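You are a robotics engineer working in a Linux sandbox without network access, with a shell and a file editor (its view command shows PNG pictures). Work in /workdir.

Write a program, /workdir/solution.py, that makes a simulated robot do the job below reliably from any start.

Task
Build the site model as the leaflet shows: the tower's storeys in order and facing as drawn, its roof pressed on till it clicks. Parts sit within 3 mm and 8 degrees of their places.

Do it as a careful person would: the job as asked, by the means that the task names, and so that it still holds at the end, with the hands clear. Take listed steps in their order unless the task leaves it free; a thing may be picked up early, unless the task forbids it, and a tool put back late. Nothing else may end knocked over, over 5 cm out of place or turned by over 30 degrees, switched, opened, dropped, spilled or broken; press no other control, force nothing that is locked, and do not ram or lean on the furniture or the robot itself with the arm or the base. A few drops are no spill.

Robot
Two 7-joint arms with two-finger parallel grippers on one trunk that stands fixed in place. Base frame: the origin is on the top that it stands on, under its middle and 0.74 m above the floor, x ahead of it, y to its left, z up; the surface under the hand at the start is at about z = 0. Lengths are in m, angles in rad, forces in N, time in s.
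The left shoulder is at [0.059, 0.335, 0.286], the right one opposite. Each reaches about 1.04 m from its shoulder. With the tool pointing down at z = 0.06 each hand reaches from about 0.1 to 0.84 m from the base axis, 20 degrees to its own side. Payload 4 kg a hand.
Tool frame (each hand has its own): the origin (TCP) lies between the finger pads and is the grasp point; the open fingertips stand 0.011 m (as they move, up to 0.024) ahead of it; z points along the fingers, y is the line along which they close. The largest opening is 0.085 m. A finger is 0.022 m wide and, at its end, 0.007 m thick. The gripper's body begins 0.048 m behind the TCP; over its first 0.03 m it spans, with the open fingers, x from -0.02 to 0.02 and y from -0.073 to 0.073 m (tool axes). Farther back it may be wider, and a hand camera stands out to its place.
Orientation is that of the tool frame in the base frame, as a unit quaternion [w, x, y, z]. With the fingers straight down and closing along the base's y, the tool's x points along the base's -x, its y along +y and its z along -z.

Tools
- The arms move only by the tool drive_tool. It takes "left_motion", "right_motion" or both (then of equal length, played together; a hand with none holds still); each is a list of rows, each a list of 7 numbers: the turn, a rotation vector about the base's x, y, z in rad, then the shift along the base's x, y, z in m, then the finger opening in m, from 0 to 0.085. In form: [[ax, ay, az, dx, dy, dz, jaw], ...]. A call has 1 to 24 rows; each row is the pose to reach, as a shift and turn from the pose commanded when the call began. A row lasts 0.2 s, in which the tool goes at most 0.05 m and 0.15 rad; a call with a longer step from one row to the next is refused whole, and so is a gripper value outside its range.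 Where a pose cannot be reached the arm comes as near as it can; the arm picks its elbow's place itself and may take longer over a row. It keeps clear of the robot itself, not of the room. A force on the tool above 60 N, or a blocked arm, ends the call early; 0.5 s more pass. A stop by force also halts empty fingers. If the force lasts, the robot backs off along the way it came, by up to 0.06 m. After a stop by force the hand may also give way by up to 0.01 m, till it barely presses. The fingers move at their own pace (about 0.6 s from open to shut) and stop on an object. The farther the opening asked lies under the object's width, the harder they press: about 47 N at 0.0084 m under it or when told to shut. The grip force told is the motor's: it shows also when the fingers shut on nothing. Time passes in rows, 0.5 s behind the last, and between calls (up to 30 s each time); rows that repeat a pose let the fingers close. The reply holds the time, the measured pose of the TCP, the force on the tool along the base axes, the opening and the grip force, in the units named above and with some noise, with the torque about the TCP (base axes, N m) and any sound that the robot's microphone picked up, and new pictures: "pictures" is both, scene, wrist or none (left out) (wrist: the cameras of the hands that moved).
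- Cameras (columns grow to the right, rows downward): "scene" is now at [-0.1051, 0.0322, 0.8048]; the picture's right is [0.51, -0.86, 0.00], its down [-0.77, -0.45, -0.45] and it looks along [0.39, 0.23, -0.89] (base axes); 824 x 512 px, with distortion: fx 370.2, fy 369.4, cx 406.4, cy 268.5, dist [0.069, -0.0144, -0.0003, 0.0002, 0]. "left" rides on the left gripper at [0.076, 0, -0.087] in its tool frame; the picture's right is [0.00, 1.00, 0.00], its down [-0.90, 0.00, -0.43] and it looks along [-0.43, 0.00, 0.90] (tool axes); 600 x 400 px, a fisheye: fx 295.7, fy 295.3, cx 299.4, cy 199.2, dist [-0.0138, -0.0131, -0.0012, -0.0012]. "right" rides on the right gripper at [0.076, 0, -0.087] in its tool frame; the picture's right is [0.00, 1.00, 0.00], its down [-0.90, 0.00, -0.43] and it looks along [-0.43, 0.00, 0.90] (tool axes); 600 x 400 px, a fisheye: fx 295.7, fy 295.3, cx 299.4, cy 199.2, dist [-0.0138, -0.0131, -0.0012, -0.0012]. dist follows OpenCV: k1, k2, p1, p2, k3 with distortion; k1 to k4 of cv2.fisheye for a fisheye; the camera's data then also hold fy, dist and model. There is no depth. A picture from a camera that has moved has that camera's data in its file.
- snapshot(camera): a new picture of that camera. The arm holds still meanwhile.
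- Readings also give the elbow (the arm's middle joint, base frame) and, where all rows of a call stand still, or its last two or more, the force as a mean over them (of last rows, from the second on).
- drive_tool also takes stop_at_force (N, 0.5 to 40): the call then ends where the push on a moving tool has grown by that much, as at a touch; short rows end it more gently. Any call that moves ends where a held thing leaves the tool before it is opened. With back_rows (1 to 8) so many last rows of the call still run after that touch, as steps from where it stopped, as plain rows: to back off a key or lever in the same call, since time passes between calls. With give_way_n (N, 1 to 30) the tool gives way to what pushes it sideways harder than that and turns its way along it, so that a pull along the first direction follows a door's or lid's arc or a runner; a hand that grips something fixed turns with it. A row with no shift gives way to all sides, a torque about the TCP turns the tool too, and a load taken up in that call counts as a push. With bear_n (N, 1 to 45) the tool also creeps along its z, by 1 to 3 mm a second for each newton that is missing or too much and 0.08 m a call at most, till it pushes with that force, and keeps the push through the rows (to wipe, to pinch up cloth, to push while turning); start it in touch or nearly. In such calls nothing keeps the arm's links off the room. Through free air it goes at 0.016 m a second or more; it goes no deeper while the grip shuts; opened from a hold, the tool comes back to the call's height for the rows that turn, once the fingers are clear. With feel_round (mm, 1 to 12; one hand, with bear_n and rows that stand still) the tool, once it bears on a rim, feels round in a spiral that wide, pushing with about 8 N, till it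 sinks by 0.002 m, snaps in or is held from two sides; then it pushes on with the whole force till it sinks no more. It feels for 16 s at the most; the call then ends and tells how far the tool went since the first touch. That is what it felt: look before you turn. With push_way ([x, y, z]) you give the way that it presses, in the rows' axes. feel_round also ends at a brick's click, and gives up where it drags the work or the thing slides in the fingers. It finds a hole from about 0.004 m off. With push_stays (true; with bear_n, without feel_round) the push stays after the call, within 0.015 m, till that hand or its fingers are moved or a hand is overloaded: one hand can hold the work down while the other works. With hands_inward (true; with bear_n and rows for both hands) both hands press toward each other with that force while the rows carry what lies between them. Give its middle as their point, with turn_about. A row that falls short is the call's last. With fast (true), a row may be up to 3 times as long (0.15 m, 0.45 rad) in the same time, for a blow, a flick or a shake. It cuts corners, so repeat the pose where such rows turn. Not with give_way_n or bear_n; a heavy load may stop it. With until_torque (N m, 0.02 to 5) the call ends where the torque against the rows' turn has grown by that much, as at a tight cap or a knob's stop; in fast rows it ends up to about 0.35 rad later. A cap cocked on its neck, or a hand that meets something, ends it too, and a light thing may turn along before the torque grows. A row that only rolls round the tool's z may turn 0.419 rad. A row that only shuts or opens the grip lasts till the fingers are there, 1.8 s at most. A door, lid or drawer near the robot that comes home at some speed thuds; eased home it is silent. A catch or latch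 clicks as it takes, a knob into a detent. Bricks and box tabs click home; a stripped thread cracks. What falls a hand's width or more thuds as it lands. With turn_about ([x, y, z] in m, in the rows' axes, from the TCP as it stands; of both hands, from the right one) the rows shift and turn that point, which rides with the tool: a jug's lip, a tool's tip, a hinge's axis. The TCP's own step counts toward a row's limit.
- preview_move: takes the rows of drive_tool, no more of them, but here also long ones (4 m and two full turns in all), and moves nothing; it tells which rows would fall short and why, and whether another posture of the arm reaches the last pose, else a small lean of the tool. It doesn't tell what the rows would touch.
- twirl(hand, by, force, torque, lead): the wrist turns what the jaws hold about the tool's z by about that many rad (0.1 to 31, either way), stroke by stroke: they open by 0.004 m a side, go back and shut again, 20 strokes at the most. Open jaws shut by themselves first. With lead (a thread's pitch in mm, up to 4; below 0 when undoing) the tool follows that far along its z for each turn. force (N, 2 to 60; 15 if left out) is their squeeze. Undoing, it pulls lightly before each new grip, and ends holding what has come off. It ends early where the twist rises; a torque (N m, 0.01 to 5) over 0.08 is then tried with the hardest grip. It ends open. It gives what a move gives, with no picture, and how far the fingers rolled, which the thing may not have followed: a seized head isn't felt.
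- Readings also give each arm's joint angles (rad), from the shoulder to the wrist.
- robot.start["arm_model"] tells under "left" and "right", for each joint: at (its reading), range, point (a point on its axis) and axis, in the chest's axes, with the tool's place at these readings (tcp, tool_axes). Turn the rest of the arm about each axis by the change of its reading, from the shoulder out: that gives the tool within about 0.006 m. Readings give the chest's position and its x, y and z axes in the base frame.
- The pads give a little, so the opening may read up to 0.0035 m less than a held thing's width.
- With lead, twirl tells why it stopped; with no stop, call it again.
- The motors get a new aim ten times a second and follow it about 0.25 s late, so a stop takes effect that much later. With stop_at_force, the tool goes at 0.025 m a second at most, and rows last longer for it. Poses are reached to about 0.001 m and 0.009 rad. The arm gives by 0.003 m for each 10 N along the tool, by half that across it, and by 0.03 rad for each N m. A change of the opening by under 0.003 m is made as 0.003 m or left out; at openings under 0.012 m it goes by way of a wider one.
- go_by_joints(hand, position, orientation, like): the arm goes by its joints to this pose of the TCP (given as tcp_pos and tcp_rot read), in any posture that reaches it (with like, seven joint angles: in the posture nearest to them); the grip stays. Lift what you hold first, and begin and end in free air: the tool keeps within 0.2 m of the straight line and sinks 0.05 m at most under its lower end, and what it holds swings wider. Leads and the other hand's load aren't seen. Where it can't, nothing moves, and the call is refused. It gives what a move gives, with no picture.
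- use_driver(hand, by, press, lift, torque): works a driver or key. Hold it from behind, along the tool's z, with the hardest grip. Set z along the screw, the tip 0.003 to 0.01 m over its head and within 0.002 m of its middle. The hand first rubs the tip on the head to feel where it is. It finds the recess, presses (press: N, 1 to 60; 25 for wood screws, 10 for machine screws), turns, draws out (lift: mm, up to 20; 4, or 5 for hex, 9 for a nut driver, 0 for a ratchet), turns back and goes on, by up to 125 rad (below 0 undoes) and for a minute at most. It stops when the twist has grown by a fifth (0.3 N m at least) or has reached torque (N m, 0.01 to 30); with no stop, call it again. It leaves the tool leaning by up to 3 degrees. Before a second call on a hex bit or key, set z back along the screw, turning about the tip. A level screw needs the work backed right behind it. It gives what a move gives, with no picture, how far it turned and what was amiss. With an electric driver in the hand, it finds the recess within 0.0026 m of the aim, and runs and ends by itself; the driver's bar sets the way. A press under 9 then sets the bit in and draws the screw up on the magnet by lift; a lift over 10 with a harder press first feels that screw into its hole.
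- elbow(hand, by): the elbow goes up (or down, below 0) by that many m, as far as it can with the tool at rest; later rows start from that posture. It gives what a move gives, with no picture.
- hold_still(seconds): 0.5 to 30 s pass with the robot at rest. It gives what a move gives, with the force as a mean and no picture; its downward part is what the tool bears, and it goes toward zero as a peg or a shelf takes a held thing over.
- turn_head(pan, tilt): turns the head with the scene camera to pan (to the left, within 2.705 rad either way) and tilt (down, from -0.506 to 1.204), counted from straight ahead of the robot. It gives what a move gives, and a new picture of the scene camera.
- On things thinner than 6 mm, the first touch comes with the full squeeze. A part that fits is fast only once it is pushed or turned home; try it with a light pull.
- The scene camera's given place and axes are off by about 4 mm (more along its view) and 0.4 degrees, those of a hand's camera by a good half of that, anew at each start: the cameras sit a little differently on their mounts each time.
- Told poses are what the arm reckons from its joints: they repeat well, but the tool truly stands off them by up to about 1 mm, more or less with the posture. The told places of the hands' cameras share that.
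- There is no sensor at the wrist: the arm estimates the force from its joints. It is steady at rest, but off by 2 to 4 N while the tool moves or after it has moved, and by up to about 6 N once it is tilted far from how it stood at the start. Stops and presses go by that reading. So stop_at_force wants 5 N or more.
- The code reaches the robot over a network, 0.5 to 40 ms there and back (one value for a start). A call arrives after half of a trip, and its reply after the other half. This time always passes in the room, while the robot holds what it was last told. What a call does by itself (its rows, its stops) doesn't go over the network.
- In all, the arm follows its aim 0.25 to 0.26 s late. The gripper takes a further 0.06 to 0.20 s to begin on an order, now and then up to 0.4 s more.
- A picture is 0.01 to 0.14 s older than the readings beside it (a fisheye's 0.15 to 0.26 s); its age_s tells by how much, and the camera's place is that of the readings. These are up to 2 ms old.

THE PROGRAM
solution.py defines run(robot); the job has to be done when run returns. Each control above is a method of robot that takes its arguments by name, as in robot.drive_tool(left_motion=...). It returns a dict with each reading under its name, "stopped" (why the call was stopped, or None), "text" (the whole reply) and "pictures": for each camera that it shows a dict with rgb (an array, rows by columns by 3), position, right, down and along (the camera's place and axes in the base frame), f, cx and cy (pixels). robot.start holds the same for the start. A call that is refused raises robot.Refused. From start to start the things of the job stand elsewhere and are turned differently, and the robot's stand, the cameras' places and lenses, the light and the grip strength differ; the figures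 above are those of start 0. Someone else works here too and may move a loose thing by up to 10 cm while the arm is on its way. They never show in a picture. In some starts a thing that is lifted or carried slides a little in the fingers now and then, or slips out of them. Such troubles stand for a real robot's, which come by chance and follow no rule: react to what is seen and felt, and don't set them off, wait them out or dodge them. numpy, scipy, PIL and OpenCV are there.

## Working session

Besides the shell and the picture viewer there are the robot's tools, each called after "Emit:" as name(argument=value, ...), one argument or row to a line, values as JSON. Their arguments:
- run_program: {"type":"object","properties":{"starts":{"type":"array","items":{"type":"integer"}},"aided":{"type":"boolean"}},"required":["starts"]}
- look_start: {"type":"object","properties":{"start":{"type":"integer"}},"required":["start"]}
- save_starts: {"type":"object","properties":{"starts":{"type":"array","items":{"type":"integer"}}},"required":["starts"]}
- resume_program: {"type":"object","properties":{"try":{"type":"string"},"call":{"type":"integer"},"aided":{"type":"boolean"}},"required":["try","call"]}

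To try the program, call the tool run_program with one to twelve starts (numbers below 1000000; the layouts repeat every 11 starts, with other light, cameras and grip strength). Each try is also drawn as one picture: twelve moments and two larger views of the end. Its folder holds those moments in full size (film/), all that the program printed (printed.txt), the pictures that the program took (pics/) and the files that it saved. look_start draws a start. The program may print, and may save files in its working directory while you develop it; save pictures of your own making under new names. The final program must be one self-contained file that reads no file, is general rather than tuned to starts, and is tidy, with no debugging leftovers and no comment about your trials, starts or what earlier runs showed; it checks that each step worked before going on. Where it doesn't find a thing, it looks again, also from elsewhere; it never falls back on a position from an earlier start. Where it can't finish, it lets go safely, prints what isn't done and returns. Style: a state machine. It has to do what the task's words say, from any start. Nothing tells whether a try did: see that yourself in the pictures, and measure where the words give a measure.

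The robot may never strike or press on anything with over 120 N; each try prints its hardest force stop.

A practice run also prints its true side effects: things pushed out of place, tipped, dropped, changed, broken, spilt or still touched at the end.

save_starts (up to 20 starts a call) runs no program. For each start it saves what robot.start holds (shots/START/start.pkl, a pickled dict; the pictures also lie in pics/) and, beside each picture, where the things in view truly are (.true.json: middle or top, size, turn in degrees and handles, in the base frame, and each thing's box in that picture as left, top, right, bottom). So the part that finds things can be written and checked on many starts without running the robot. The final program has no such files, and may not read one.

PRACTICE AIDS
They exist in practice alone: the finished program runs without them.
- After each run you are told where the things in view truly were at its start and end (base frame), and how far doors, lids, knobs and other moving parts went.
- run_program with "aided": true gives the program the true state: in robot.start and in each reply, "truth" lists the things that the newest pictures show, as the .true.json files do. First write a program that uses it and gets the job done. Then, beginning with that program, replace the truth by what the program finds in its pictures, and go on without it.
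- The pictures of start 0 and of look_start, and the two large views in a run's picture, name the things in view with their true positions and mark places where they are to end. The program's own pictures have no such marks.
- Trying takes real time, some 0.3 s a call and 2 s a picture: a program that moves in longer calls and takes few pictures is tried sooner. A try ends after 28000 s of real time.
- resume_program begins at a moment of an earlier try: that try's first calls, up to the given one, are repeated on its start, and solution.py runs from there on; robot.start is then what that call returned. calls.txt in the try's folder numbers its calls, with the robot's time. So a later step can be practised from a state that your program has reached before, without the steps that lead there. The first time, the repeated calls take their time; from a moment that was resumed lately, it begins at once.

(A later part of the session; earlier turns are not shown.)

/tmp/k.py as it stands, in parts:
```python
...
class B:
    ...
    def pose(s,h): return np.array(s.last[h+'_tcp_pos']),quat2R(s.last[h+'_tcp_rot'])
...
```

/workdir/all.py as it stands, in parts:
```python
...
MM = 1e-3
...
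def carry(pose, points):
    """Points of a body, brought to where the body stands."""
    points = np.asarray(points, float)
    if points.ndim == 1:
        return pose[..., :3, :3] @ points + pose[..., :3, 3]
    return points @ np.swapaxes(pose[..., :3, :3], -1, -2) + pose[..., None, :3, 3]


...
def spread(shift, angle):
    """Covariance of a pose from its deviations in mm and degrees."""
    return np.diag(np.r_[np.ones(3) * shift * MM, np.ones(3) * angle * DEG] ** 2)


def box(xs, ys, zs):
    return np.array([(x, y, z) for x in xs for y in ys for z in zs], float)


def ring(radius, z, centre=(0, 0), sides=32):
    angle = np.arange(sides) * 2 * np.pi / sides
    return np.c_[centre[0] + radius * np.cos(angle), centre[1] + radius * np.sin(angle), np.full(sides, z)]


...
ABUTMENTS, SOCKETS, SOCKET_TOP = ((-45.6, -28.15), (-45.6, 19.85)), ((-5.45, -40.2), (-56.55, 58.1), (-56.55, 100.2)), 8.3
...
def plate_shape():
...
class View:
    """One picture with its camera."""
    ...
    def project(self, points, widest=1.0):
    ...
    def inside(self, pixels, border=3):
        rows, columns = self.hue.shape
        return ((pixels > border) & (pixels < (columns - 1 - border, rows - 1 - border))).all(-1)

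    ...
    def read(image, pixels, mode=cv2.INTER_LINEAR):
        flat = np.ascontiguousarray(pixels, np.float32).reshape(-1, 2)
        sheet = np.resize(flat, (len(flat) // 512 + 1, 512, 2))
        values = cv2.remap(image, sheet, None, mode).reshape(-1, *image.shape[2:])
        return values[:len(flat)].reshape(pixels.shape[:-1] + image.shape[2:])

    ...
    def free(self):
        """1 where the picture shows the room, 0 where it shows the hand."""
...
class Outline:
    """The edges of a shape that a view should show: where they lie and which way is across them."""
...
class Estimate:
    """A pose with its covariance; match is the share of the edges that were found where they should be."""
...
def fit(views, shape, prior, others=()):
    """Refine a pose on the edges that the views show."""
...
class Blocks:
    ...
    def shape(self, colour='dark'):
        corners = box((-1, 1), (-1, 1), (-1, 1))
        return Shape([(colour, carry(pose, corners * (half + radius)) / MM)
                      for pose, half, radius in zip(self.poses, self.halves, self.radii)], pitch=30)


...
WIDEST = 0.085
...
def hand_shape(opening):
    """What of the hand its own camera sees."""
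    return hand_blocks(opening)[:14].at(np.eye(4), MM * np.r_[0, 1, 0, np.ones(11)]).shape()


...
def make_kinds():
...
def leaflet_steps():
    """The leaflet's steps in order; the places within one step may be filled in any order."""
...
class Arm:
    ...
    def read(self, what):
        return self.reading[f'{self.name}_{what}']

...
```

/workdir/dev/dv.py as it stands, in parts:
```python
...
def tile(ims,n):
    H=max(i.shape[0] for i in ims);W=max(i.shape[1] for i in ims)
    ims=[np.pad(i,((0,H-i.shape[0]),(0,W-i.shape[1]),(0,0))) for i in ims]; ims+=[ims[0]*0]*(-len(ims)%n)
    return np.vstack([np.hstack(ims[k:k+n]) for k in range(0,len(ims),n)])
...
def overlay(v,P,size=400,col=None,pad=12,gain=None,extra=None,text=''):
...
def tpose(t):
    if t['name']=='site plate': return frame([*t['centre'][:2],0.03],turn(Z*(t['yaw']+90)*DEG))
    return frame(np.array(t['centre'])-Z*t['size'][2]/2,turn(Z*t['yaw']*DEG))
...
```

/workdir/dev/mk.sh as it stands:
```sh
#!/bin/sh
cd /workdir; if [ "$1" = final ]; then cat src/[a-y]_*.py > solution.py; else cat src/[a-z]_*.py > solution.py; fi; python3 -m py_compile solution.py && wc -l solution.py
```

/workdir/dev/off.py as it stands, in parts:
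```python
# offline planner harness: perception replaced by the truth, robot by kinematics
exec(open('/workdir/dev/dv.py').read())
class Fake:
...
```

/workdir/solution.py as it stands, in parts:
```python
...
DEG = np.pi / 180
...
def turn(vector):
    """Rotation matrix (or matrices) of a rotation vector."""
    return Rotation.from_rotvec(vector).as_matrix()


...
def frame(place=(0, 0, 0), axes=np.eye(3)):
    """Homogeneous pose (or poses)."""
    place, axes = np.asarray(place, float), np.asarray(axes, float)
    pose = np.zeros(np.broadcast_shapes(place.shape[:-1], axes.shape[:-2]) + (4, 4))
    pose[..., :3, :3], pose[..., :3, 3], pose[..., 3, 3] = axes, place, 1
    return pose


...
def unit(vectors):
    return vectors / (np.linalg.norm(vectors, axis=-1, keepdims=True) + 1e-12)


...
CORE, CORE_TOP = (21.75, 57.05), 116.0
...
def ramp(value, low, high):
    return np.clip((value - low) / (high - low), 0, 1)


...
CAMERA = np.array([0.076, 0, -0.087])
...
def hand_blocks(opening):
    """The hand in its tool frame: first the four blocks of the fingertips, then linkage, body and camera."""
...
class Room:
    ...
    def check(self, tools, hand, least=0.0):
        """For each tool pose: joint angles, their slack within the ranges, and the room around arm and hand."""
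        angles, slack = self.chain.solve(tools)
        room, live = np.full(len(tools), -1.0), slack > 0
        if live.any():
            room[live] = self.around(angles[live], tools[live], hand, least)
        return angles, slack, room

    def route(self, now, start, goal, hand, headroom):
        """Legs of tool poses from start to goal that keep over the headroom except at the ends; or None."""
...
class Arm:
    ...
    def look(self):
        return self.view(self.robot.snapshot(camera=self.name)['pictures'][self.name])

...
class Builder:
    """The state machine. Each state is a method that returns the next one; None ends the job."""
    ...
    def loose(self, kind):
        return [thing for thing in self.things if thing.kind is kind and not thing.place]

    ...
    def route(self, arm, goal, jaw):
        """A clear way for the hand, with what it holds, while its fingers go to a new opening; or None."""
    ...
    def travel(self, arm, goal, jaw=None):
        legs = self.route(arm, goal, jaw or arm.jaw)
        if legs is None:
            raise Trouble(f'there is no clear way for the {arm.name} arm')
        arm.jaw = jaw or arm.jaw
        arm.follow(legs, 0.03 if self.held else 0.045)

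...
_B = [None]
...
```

```bash
cd /workdir; sed -n '14,200p' runs/011_start0/printed.txt | cut -c1-220 | head -60
cat > dev/lg.py <<'EOF'
exec(open('/workdir/dev/dv.py').read())
K=make_kinds(); PS=plate_shape()
def load(n):
    d=glob.glob('/workdir/runs/%03d_*'%n)[0]; L=pickle.load(open(d+'/log.pkl','rb'))
    return L
def view(e):
    p=dict(e['pic']); p['rgb']=cv2.imdecode(p['jpg'],1)
    return View(p,e['mount'],(hand_shape(min(e['opening'],WIDEST)),e['tool']))
def cur(e):
    t=[t for t in e['things'] if t[4]]
    return t[0] if t else None
def lst(L):
    print(' '.join('%d:%s/%s'%(i,e['state'],cur(e)[0][:4] if cur(e) else '') for i,e in enumerate(L)))
def full(e,label='',draw=True,gain=1.0):
    v=view(e); im=np.clip(v.rgb*255*gain,0,255).astype(np.uint8).copy()
    t=cur(e)
    if t and draw:
        for p in v.project(Outline(v,K[t[0]].shape,t[1]).points): cv2.circle(im,(int(p[0]),int(p[1])),0,(255,0,255),-1)
    cv2.putText(im,label+' '+e['state'],(3,13),0,0.5,(255,255,0),1); return im
def zoom(e,size=400,pad=30,draw=True,label=''):
    v=view(e); t=cur(e); P=Outline(v,K[t[0]].shape,t[1]).points
    if len(P)<3: P=carry(t[1],K[t[0]].shape.corners)
    if draw: return overlay(v,P,size,pad=pad,text=label+' '+e['state'])
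    u=v.project(P); lo=u.min(0)-pad; hi=u.max(0)+pad; c=(lo+hi)/2; z=size/(hi-lo).max()
    im=cv2.warpAffine(v.rgb,np.array([[z,0,size/2-z*c[0]],[0,z,size/2-z*c[1]]]),(size,size),flags=cv2.INTER_CUBIC)
    im=np.clip(im*255*min(2.2,0.95/max(0.2,np.percentile(im,98))),0,255).astype(np.uint8); cv2.putText(im,label+' '+e['state'],(3,13),0,0.45,(255,255,0),1); return im
EOF
cat > /tmp/t.py <<'EOF'
exec(open('/workdir/dev/lg.py').read())
L=load(11); lst(L)
EOF
python3 /tmp/t.py
```

```text
    white [292. 484.  21.] yaw 8 tilt 0 m0.79 c0.88
[ 39.9] choose (cpu 0.4) yellow left cost 2.5 w58 tilt 7 direct
[ 39.9] reach (cpu 0.3) m0.97 c0.97 q [ 0.12  0.51 -0.26  2.05  0.02  0.54 -2.17] dq [-0.19  0.02 -0.26 -0.01  0.24 -0.01 -0.24]
      ~ stopped in row 5 (left hand): the held thing left the tool; the commanded pose is now the measured one
grip: the part slipped out of the fingers
[ 61.2] recover (cpu 0.2) 
[ 63.9] choose (cpu 0.3) yellow left cost 1.9 w58 tilt 7 direct
[ 63.9] reach (cpu 0.3) m0.97 c0.97 q [ 0.16  0.49 -0.23  2.07  0.01  0.51 -2.27] dq [-0.17  0.02 -0.23 -0.01  0.22 -0.01 -0.22]
[ 65.4] grip (cpu 0.0) opening 58.0 force 28
[ 72.2] carry_over (cpu 0.1)  q [-0.22  0.54 -0.7   2.2   0.45  0.68 -0.8 ] dq [-0.52  0.11 -0.7  -0.02  0.52  0.07 -0.56]
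[ 78.3] align (cpu 0.7) m0.69 c9.00 inhand [ 1.03  0.54  2.65 -0.1   3.16  0.01]
    probe: tool-seat [ 0.35 -0.31 -0.94  0.01 -0.29  0.14] F [-1.1, -1.0, 2.5] False
    down: tool-seat [ 0.35 -0.41 -1.24  0.24 -0.51  0.12] F [-0.4, -0.9, -0.8] True
    seated: tool-seat [ 0.35 -0.41 -1.24  0.24 -0.51  0.12] F [-0.4, -0.9, -0.8] seen [ 0.12 -0.08 -0.56  0.07 -1.13 -0.19] m0.73/0.83
[ 83.2] insert (cpu 0.1) 
    after: tool-seat [ 0.25 -0.41 43.86  0.13 -0.06  0.13] F [-0.5, 0.3, -2.3] 
[ 86.0] release (cpu 0.0) 
[ 89.0] choose (cpu 0.6) purple left cost 2.8 w50 tilt 15 direct
[ 89.0] reach (cpu 0.3) m0.88 c0.81 q [ 0.77  0.57 -0.59  2.05  0.43  0.68 -1.73] dq [-0.43  0.08 -0.59 -0.01  0.5   0.05 -0.5 ]
[ 92.2] grip (cpu 0.0) opening 49.6 force 28
[ 98.5] carry_over (cpu 0.1)  q [-0.06  0.57 -0.83  2.29  0.51  0.79 -0.64] dq [-0.61  0.16 -0.83 -0.02  0.53  0.11 -0.63]
[102.3] align (cpu 0.4) m0.88 c9.00 inhand [ 0.53  0.54 -1.36  0.05  0.07  0.09]
    probe: tool-seat [ 0.34  0.42  0.81 -0.03  0.14  0.35] F [0.1, -0.4, -1.6] True
    seated: tool-seat [ 0.34  0.42  0.81 -0.03  0.14  0.35] F [0.1, -0.4, -1.6] seen [ 0.22  0.46  0.72 -0.02  0.21  0.45] m0.74/0.84
[104.9] insert (cpu 0.1) 
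    after: tool-seat [-0.16  0.22 45.81 -0.03  0.14  0.35] F [0.6, -0.3, -1.7] 
[106.9] release (cpu 0.0) 
[110.0] choose (cpu 0.3) pink right cost 5.1 w18 tilt -7 direct
[110.0] reach (cpu 1.4) m0.90 c0.96 q [ 0.97  1.25 -0.43  0.45  0.36  1.35  0.52] dq [-0.08  0.03 -0.43 -0.01  0.42  0.01 -0.11]
[128.7] grip (cpu 0.0) opening 18.1 force 28
[135.6] carry_over (cpu 0.2)  q [ 1.08  0.95 -0.42  1.13  0.37  1.    0.07] dq [-0.19  0.05 -0.42 -0.01  0.41  0.03 -0.25]
[139.2] align (cpu 0.5) m0.73 c9.00 inhand [ 1.68 -0.78 -3.33  2.04  3.22 -0.29]
    probe: tool-seat [ 0.44 -0.31  5.68  0.09  0.35 -0.08] F [0.3, 0.7, 0.8] True
    blocked: tool-seat [ 0.44 -0.31  5.68  0.09  0.35 -0.08] F [0.3, 0.7, 0.8] seen [-0.06 -0.44  5.57  0.07  0.6  -0.02] m0.77/0.94
      ~ the right tool went since the first touch: [-0.0002, -0.0013, -0.0024]
    felt: tool-seat [ 0.04 -1.71  2.98 -0.   -0.08  0.55] F [-2.2, 0.3, 8.2] 
    down: tool-seat [-0.36 -1.71  2.78 -0.02  0.05  1.53] F [0.6, -0.5, 1.0] True
    down: tool-seat [-0.16 -1.51  2.78 -0.02  0.05  1.53] F [0.2, -0.3, -0.3] True
    down: tool-seat [-0.16 -1.31  2.78 -0.1   0.14  1.37] F [-0.8, -5.2, 9.6] False
    seated: tool-seat [-0.16 -1.31  2.78 -0.1   0.14  1.37] F [-0.8, -5.2, 9.6] seen [-0.04 -0.34  3.59  3.54  0.59  0.71] m0.68/0.95
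[141.9] insert (cpu 0.3) 
    after: tool-seat [-0.26 -1.21 41.28 -0.02  0.05  1.53] F [-0.5, 0.1, -0.2] 
[164.3] release (cpu 0.0) 
[167.8] choose (cpu 8.7) green right cost 1.5 w24 tilt 15 direct
[167.8] reach (cpu 0.3) m0.69 c0.79 q [ 1.06  0.77 -0.41  1.51  0.42  1.18  0.2 ] dq [-0.24  0.05 -0.41 -0.01  0.28  0.06 -0.24]
[180.3] grip (cpu 0.0) opening 23.9 force 27
[186.6] carry_over (cpu 0.3)  q [ 1.28  1.14  0.11  0.62 -0.32  1.22 -2.2 ] dq [ 0.03 -0.    0.11  0.   -0.11  0.01  0.04]
[194.1] align (cpu 1.1) m0.46 c9.00 inhand [-28.56  -0.03  51.79   0.79   8.54  -0.22]
    probe: tool-seat [-3.33  0.16 14.41  0.74 -0.74 -0.39] F [-2.4, 0.6, -1.3] True
    blocked: tool-seat [-3.33  0.16 14.41  0.74 -0.74 -0.39] F [-2.4, 0.6, -1.3] seen [-5.6   0.21 14.62  0.15 -0.66  0.56] m0.45/0.88
      ~ the right tool went since the first touch: [-0.0149, -0.0005, -0.0472]
    felt: tool-seat [-19.13   0.86 -34.59   0.87 -10.39  -2.73] F [-0.9, 4.0, 6.3] 
    seated: tool-seat [-19.13   0.86 -34.59   0.87 -10.39  -2.73] F [-0.9, 4.0, 6.3] seen [ -6.04   3.16 -37.66   1.01 -10.92  -1.71] m0.43/0.80
[200.8] insert (cpu 0.3) 
    after: tool-seat [-20.13  -1.14   5.41   0.58  -8.62  -2.54] F [-1.4, 1.3, -1.6] 
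[211.1] release (cpu 0.0) 
[214.8] choose (cpu 6.7) green right cost 1.2 w24 tilt 22 direct
[214.8] reach (cpu 0.2) m0.83 c0.56 q [ 1.08  0.63 -0.21  1.88 -0.48  0.52 -1.61] dq [-0.15  0.02 -0.21 -0.01  0.21 -0.07 -0.18]
[223.9] grip (cpu 0.0) opening 23.6 force 27
[230.7] carry_over (cpu 0.1)  q [ 0.95  1.13 -0.23  0.72 -0.14  1.48 -1.08] dq [-0.07  0.01 -0.23 -0.01  0.2  -0.02 -0.08]
0:survey/ 1:survey/ 2:survey/ 3:survey/ 4:survey/ 5:survey/ 6:survey/ 7:survey/ 8:reach/hall 9:recover/ 10:reach/hall 11:align/hall 12:align/hall 13:align/hall 14:align/hall 15:seated/hall 16:after/hall 17:reach/dome 18:align/dome 19:align/dome 20:align/dome 21:seated/dome 22:after/dome 23:reach/brid 24:reach/brid 25:reach/brid 26:reach/brid 27:align/brid 28:align/brid 29:align/brid 30:blocked/brid 31:seated/brid 32:after/brid 33:reach/tree 34:align/tree 35:align/tree 36:align/tree 37:align/tree 38:blocked/tree 39:seated/tree 40:after/tree 41:reach/tree 42:align/tree 43:align/tree 44:recover/ 45:reach/tree 46:align/tree 47:align/tree 48:recover/ 49:search/
```

```bash
cd /workdir; cat > /tmp/t.py <<'EOF'
exec(open('/workdir/dev/lg.py').read())
L=load(11)
wr('a',tile([full(L[i],str(i)) for i in (33,34,37,42,43,46)],2))
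wr('b',tile([zoom(L[i],400,30,d,str(i)) for i in (26,29,30,31,32) for d in (False,)]+[zoom(L[31],400,30,True)],3))
EOF
python3 /tmp/t.py
```

```text
(no output)
```

View /workdir/v/a.png

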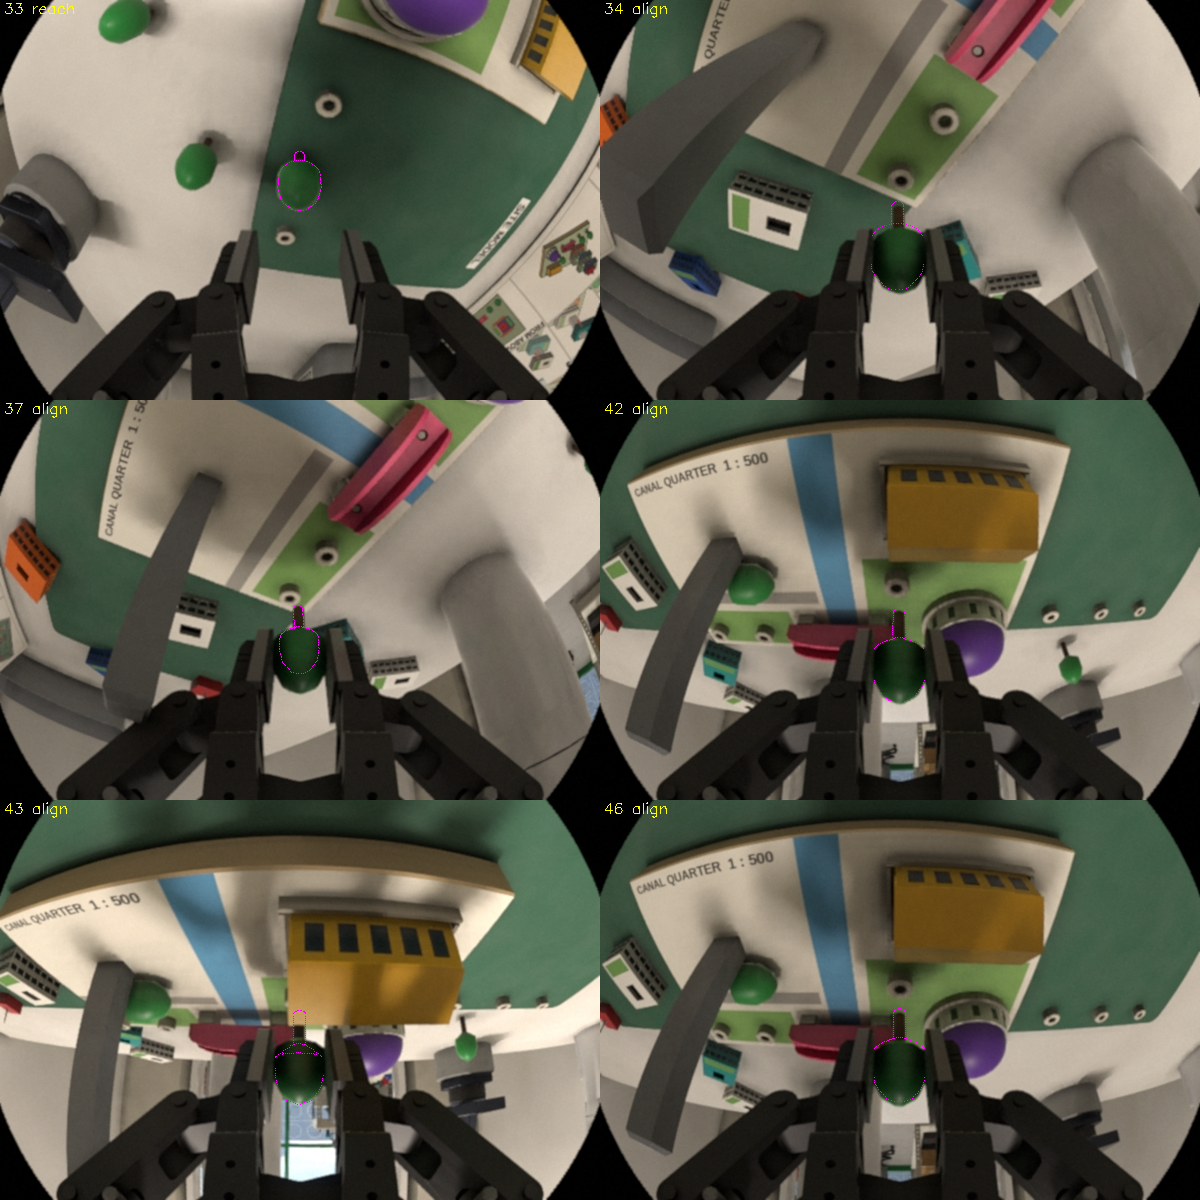

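View /workdir/v/b.png

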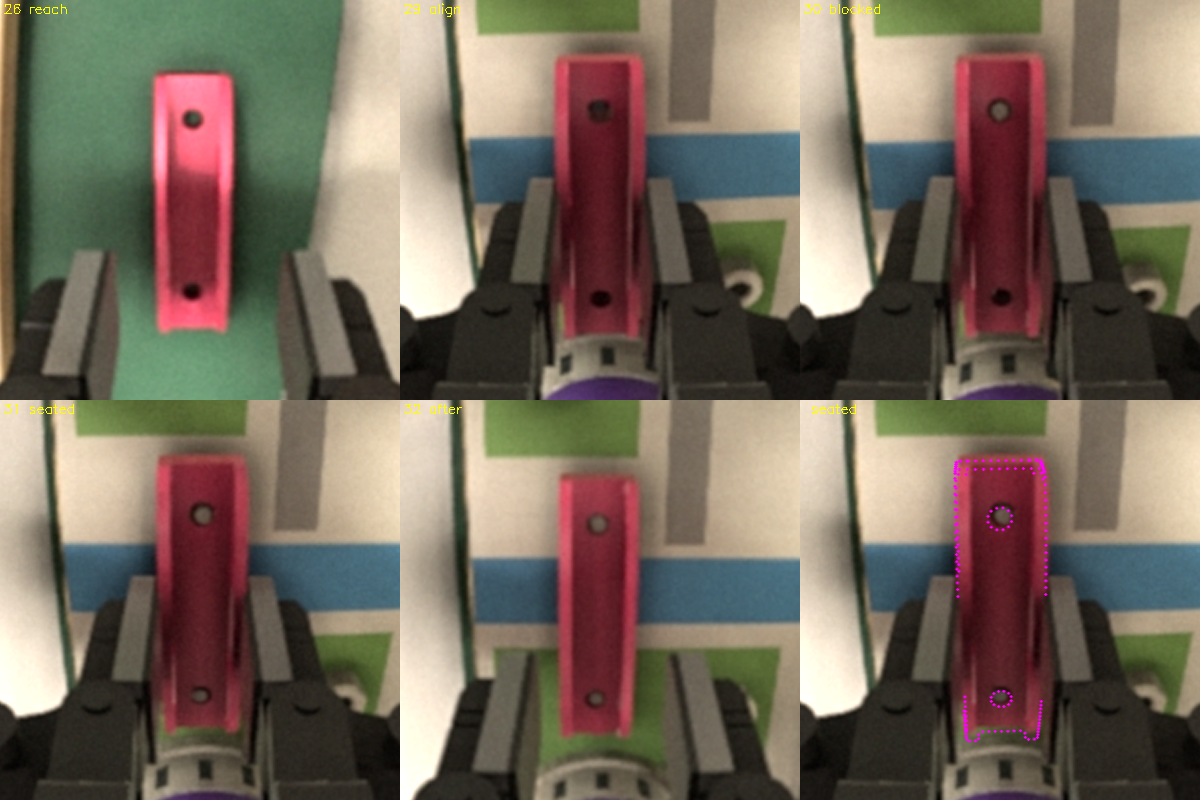

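```bash
cd /workdir; cat >> dev/lg.py <<'EOF'
def crop(v,P,size=400,pad=10,pts=None,text=''):
    u=v.project(P); lo=u.min(0)-pad; hi=u.max(0)+pad; c=(lo+hi)/2; z=size/(hi-lo).max()
    M=np.array([[z,0,size/2-z*c[0]],[0,z,size/2-z*c[1]]])
    im=cv2.warpAffine(v.rgb,M,(size,size),flags=cv2.INTER_CUBIC)
    im=np.clip(255*np.clip(im*min(3,0.95/max(0.2,np.percentile(im,98))),0,1)**0.7,0,255).astype(np.uint8)
    if pts is not None and len(pts):
        for p in v.project(pts)@M[:,:2].T+M[:,2]: cv2.circle(im,(int(p[0]*16),int(p[1]*16)),12,(0,255,255),-1,cv2.LINE_AA,4)
    cv2.putText(im,text,(3,13),0,0.45,(255,255,0),1); return im
def plate_in(v,e):
    return fit([v],PS,Estimate(e['plate'],spread((2,2,.8),(.2,.2,1))))
EOF
cat > /tmp/t.py <<'EOF'
exec(open('/workdir/dev/lg.py').read())
L=load(11); sh=K['bridge'].shape; pl=leaflet_steps()[2][0].pose
print([t for t in L[43]['truth'] if t['name'] in('foot bridge','model tree','tower roof','market hall','planetarium dome')])
ims=[]
for i in (34,37,42,43,40,46):
    v=view(L[i]); p=plate_in(v,L[i]).pose@pl
    ims.append(crop(v,carry(p,sh.corners),400,8,Outline(v,sh,p).points[::2] if i in(37,43,46) else None,str(i)))
wr('a',tile(ims,3))
EOF
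python3 /tmp/t.py
```

```text
[{'name': 'market hall', 'centre': [0.334, 0.23, 0.048], 'size': [0.058, 0.036, 0.037], 'yaw': -92.0, 'tilt': 0, 'foot_top_z': [0.029, 0.066]}, {'name': 'planetarium dome', 'centre': [0.245, 0.214, 0.05], 'size': [0.05, 0.05, 0.041], 'yaw': 149.0, 'tilt': 0, 'foot_top_z': [0.029, 0.07]}, {'name': 'foot bridge', 'centre': [0.245, 0.294, 0.048], 'size': [0.07, 0.018, 0.017], 'yaw': -92.0, 'tilt': 0, 'foot_top_z': [0.039, 0.056]}, {'name': 'model tree', 'centre': [0.295, 0.35, 0.041], 'size': [0.024, 0.024, 0.048], 'yaw': 175.0, 'tilt': 90, 'foot_top_z': [0.026, 0.055]}, {'name': 'model tree', 'centre': [0.296, 0.256, 0.067], 'size': [0.024, 0.024, 0.048], 'yaw': -156.0, 'tilt': 18, 'foot_top_z': [0.039, 0.095]}, {'name': 'model tree', 'centre': [0.158, 0.088, 0.024], 'size': [0.024, 0.024, 0.048], 'yaw': 121.0, 'tilt': 0, 'foot_top_z': [0.0, 0.048]}, {'name': 'tower roof', 'centre': [0.229, 0.621, 0.025], 'size': [0.034, 0.03, 0.034], 'yaw': 172.0, 'tilt': 0, 'foot_top_z': [0.008, 0.042]}]
```

View /workdir/v/a.png

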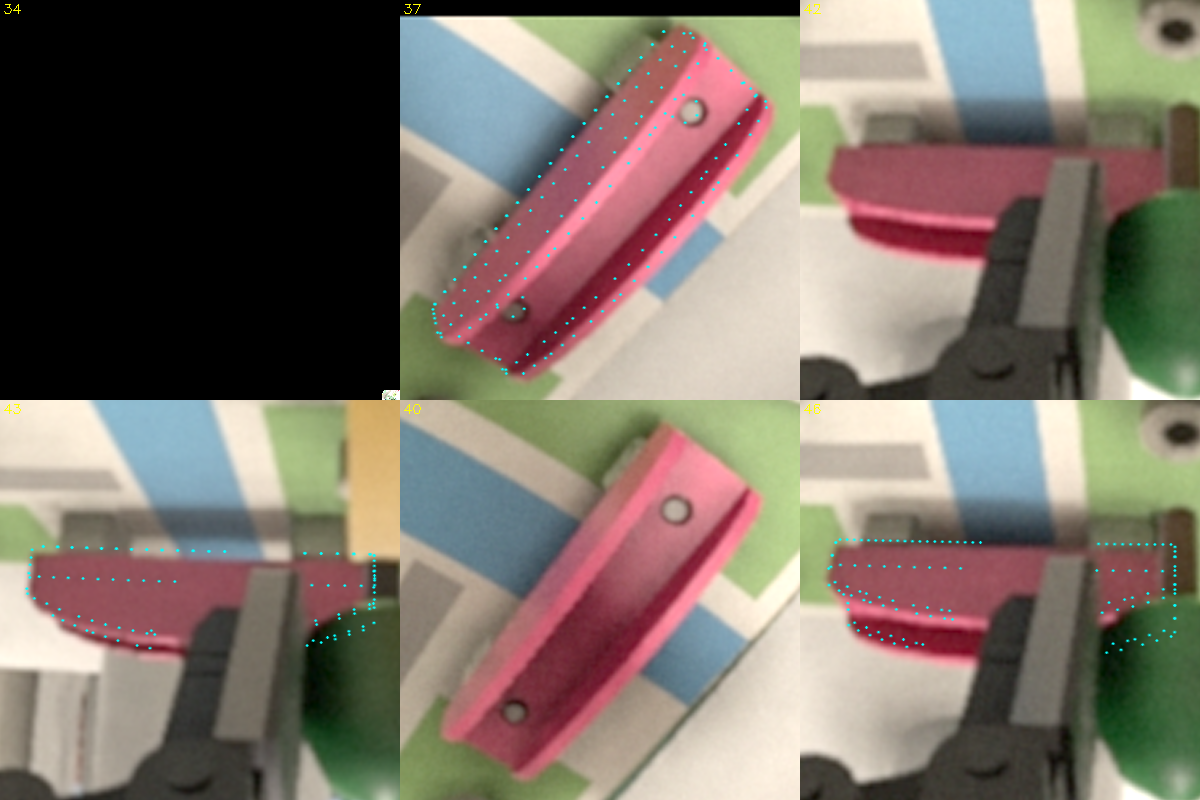

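```bash
cd /workdir; cat > /tmp/t.py <<'EOF'
exec(open('/workdir/dev/lg.py').read())
L=load(11); L0=load(10)
print([t for t in L[43]['truth'] if t['name'] in('site plate','model kit board')])
ims=[]
def cands(pt,LL,n,lo=0,hi=999):
    c=[]
    for i,e in enumerate(LL):
        if e['plate'] is None or not lo<=i<hi: continue
        v=view(e); p=carry(e['plate'],np.array(pt)*MM); u=v.project(p[None]+box((-.01,.01),(-.01,.01),(0,)))
        if v.inside(u,10).all() and v.read(v.free(),u).min()>0.5: c.append((np.linalg.norm(v.eye-p),i,v))
    return sorted(c,key=lambda c:c[0])[:n]
for at in ABUTMENTS:
  for d,i,v in cands((*at,8),L,4,0,27):
    p=plate_in(v,L[i]).pose; P=carry(p,(box((-10,10),(-8,8),(0,16))+(*at,0))*MM)
    pts=np.vstack([Outline(v,PS,p).points,carry(p,ring(2.4,14.8,at,10)*MM)])
    ims.append(crop(v,P,300,4,pts,'%d d%.0f'%(i,d*1e3)))
for at in SOCKETS[:2]:
  for d,i,v in cands((*at,8),L,4,0,38 if at[1]>0 else 50):
    p=plate_in(v,L[i]).pose; P=carry(p,(box((-8,8),(-8,8),(0,10))+(*at,0))*MM)
    ims.append(crop(v,P,300,4,Outline(v,PS,p).points,'%d d%.0f'%(i,d*1e3)))
wr('a',tile(ims,4))
EOF
python3 /tmp/t.py
```

```text
[{'name': 'site plate', 'centre': [0.29, 0.297, 0.077], 'size': [0.24, 0.16, 0.138], 'yaw': -92.0, 'tilt': 0, 'foot_top_z': [0.008, 0.146]}, {'name': 'model kit board', 'centre': [0.323, 0.3, 0.009], 'size': [0.66, 0.25, 0.017], 'yaw': -90.0, 'tilt': 0, 'foot_top_z': [0.0, 0.017]}]
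```

View /workdir/v/a.png

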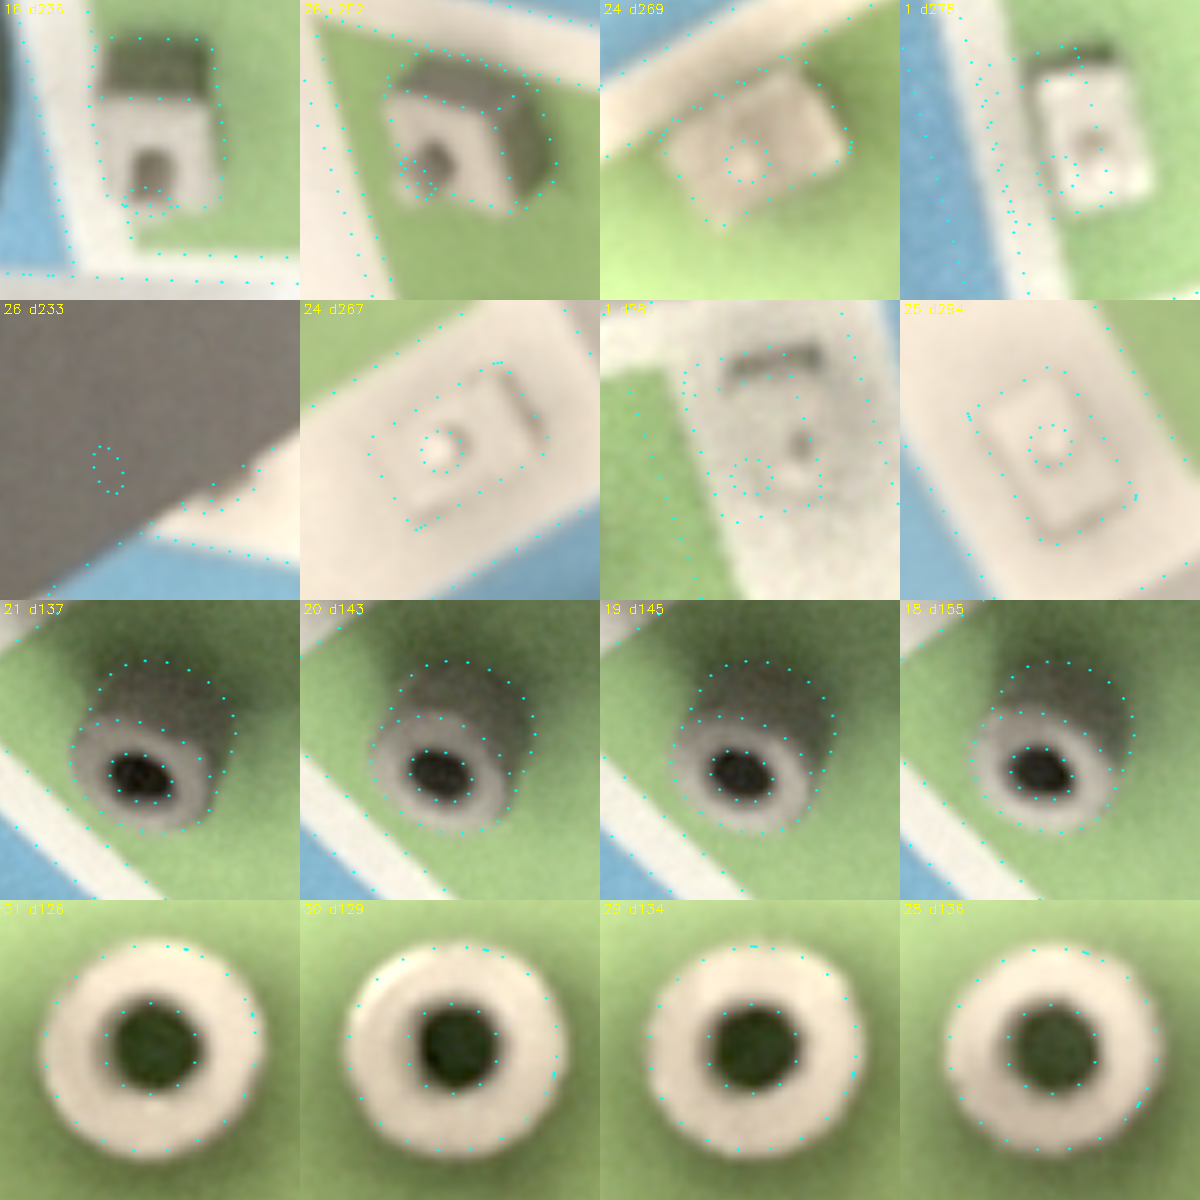

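```bash
cd /workdir; cat > dev/x_side.py <<'EOF'

def side_look(self, point, dist, el, az):
    arm, room = self.arm, self.room(self.arm)
    c = point + dist * np.array([np.cos(el*DEG)*np.cos(az*DEG), np.cos(el*DEG)*np.sin(az*DEG), np.sin(el*DEG)])
    yaw, pitch, roll = box(np.arange(-180, 180, 15), np.arange(-75, 76, 15), np.arange(-60, 61, 15)).T * DEG
    axes = turn(yaw[:, None] * Z) @ turn(pitch[:, None] * Y) @ turn((roll + np.pi)[:, None] * X)
    tools = frame(c - axes @ CAMERA, axes)
    loc = (point - c) @ axes @ np.array([[0,1,0],[-0.9028,0,-0.43],[-0.43,0,0.9028]]).T
    ang = np.arccos(unit(loc)[:, 2]); uv = unit(loc[:, :2]) * ang[:, None] * 296
    ok = (np.abs(uv[:, 0]) < 220) & (uv[:, 1] > -150) & (uv[:, 1] < 20)
    tools, ang = tools[ok], ang[ok]
    angles, slack, left = room.check(tools, hand_blocks(WIDEST), 0.012)
    cost = np.where((left > 0.012) & (slack > 0.05), ang + 0.1 * np.abs(angles - arm.angles).max(1) + ramp(left, 0.02, 0.012), np.inf)
    for k in np.argsort(cost)[:3]:
        if np.isfinite(cost[k]) and self.route(arm, tools[k], WIDEST):
            self.travel(arm, tools[k], WIDEST); arm.look(); return True
    return False

def explore(self):
    _B[0] = self
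    P = self.bench.plate.pose
    def around(name, point, dist, el, azs):
        for az in azs:
            self._state = '%s el%d az%d' % (name, el, az)
            try: print(self._state, side_look(self, point, dist, el, az), end='; ')
            except Trouble as e: print(e)
    around('abut', carry(P, np.array([-45.6, -4, 8]) * MM), 0.13, 28, (0, 45, 90, 135, 180, 225, 270, 315))
    around('abut', carry(P, np.array([-45.6, -4, 8]) * MM), 0.14, 75, (0, 90, 270))
    around('core', carry(P, np.array([*CORE, 116]) * MM), 0.11, 15, (0, 90, 270))
    around('core', carry(P, np.array([*CORE, 116]) * MM), 0.12, 60, (45, 270))
    for name in ('bridge', 'roof', 'tree'):
        t = max(self.loose(self.kinds[name]), key=lambda t: -abs(np.linalg.norm(t.estimate.pose[:2, 3] - self.arm.chain.foot[:2]) - 0.38))
        m = carry(t.estimate.pose, t.kind.shape.middle); yaw = np.arctan2(t.estimate.pose[1, 0], t.estimate.pose[0, 0]) / DEG
        around(name, m, 0.13, 30, yaw + np.array((0, 90, 180, 270, 45, 225)))
        around(name, m, 0.14, 80, yaw + np.array((0, 90)))
    return None
Builder.choose = explore
EOF
sh dev/mk.sh; cat dev/x_side.py >> solution.py
```

```text
1777 solution.py
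```

Emit:
run_program(
  starts=[64],
  aided=true,
)

```text
start 64: the program ran to its end; ended at 283 s after 112 calls; force stops 0; side effects: none; picture: runs/012_start64/film.png
truly, at the start (base frame, m): orange storey block middle [0.388, -0.082, 0.019], turned -73.0 degrees; white storey block middle [0.118, -0.213, 0.011], turned -83.0 degrees; teal storey block middle [0.227, -0.119, 0.019], turned -90.0 degrees; white storey block middle [0.466, -0.207, 0.016], turned -69.0 degrees; blue storey block middle [0.302, -0.039, 0.019], turned 173.0 degrees; market hall middle [0.359, -0.512, 0.027], turned 155.0 degrees; planetarium dome middle [0.285, -0.601, 0.029], turned -47.0 degrees; foot bridge middle [0.447, -0.405, 0.017], turned 98.0 degrees; model tree middle [0.117, -0.394, 0.024], turned -21.0 degrees; model tree middle [0.15, -0.323, 0.024], turned 111.0 degrees; model tree middle [0.269, -0.52, 0.032], turned 107.0 degrees; tower roof middle [0.401, 0.006, 0.025], turned 100.0 degrees; site model leaflet middle [0.615, -0.547, 0.133], turned -89.0 degrees; control board leaflet middle [0.622, -0.075, 0.133], turned -90.0 degrees; collect tray middle [0.508, -0.92, 0.03], turned -90.0 degrees; site plate middle [0.286, -0.3, 0.077], turned -90.0 degrees
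truly, at the end (base frame, m): orange storey block middle [0.388, -0.082, 0.019], turned -73.0 degrees; white storey block middle [0.118, -0.213, 0.011], turned -83.0 degrees; teal storey block middle [0.227, -0.119, 0.019], turned -90.0 degrees; white storey block middle [0.466, -0.207, 0.016], turned -69.0 degrees; blue storey block middle [0.302, -0.039, 0.019], turned 173.0 degrees; market hall middle [0.359, -0.512, 0.027], turned 155.0 degrees; planetarium dome middle [0.285, -0.601, 0.029], turned -47.0 degrees; foot bridge middle [0.447, -0.405, 0.017], turned 98.0 degrees; model tree middle [0.117, -0.394, 0.024], turned -21.0 degrees; model tree middle [0.15, -0.323, 0.024], turned 111.0 degrees; model tree middle [0.269, -0.52, 0.032], turned 107.0 degrees; tower roof middle [0.401, 0.006, 0.025], turned 100.0 degrees; site plate middle [0.286, -0.3, 0.077], turned -90.0 degrees; model kit board middle [0.323, -0.3, 0.009], turned -90.0 degrees; site model leaflet middle [0.615, -0.547, 0.133], turned -89.0 degrees; collect tray middle [0.508, -0.92, 0.03], turned -90.0 degrees
[  0.0] find_bench (cpu 0.4) 
[  0.0] survey (cpu 13.0) mount [-2.27  3.49 -0.08 -0.08  0.29  0.08] feet [0.51 0.51 0.51 0.51 0.52 0.52 0.51 0.52 0.51 0.51 0.51]
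    yellow [ 360. -512.   29.] yaw -25 tilt 0 m0.95 c0.91
    purple [ 285. -601.   30.] yaw 12 tilt 0 m0.75 c0.83
    pink [ 452. -408.    7.] yaw 94 tilt 44 m0.58 c0.86
    green [ 269. -520.   33.] yaw 0 tilt 0 m0.82 c0.86
    green [ 150. -323.   24.] yaw 10 tilt 0 m0.91 c0.47
    green [ 118. -393.   25.] yaw 0 tilt 0 m0.81 c0.41
    orange [389. -82.  21.] yaw 106 tilt 0 m0.80 c1.00
    teal [ 228. -119.   21.] yaw -90 tilt 0 m0.71 c0.73
    blue [303. -39.  21.] yaw 173 tilt 0 m0.77 c0.71
    red [402.   6.  26.] yaw 98 tilt 0 m0.95 c0.85
    white [ 467. -208.   18.] yaw -69 tilt 10 m0.95 c0.91
    white [ 120. -213.   14.] yaw -82 tilt 0 m0.81 c1.01
abut el28 az0 True; abut el28 az45 False; abut el28 az90 True; abut el28 az135 True; abut el28 az180 False; abut el28 az225 True; abut el28 az270 True; abut el28 az315 True; abut el75 az0 True; abut el75 az90 True; abut el75 az270 True; core el15 az0 True; core el15 az90 True; core el15 az270 True; core el60 az45 True; core el60 az270 True; bridge el30 az94 True; bridge el30 az184 True; bridge el30 az274 True; bridge el30 az364 False; bridge el30 az139 True; bridge el30 az319 False; bridge el80 az94 True; bridge el80 az184 True; roof el30 az98 True; roof el30 az188 True; roof el30 az278 True; roof el30 az368 False; roof el30 az143 True; roof el30 az323 True; roof el80 az98 True; roof el80 az188 True; tree el30 az0 True; tree el30 az90 True; tree el30 az180 True; tree el30 az270 True; tree el30 az45 True; tree el30 az225 True; tree el80 az0 True; tree el80 az90 True;
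```

```bash
cd /workdir; cat > /tmp/t.py <<'EOF'
exec(open('/workdir/dev/lg.py').read())
L=load(12); ims=[]
for i,e in enumerate(L):
    if e['state'].startswith('abut el28'):
        v=view(e); p=plate_in(v,e).pose
        for at in ABUTMENTS:
            P=carry(p,(box((-10,10),(-8,8),(0,14))+(*at,0))*MM)
            pts=np.vstack([Outline(v,PS,p).points,carry(p,ring(2.4,14.8,at,8)*MM)])
            if v.inside(v.project(P),0).all(): ims.append(crop(v,P,300,2,pts,'%d %s'%(i,e['state'])))
for i,e in enumerate(L):
    if e['state'].startswith('core'):
        v=view(e); p=e['plate']
        P=carry(p,(box((-10,10),(-10,10),(100,120))+(*CORE,0))*MM)
        ims.append(crop(v,P,300,2,Outline(v,PS,p).points,'%d %s'%(i,e['state'])))
wr('a',tile(ims[:16],4))
ims=[]
for i,e in enumerate(L):
    n=e['state'].split()[0]
    if n in('bridge','roof'):
        v=view(e); t=[t for t in e['truth'] if NAME.get(t['name'])==n][0]; p=tpose(t); p[2,3]+=1.5e-3
        ims.append(crop(v,carry(p,K[n].shape.corners),330,5,None,'%d %s'%(i,e['state'])))
wr('b',tile(ims,4))
EOF
python3 /tmp/t.py
```

```text
(no output)
```

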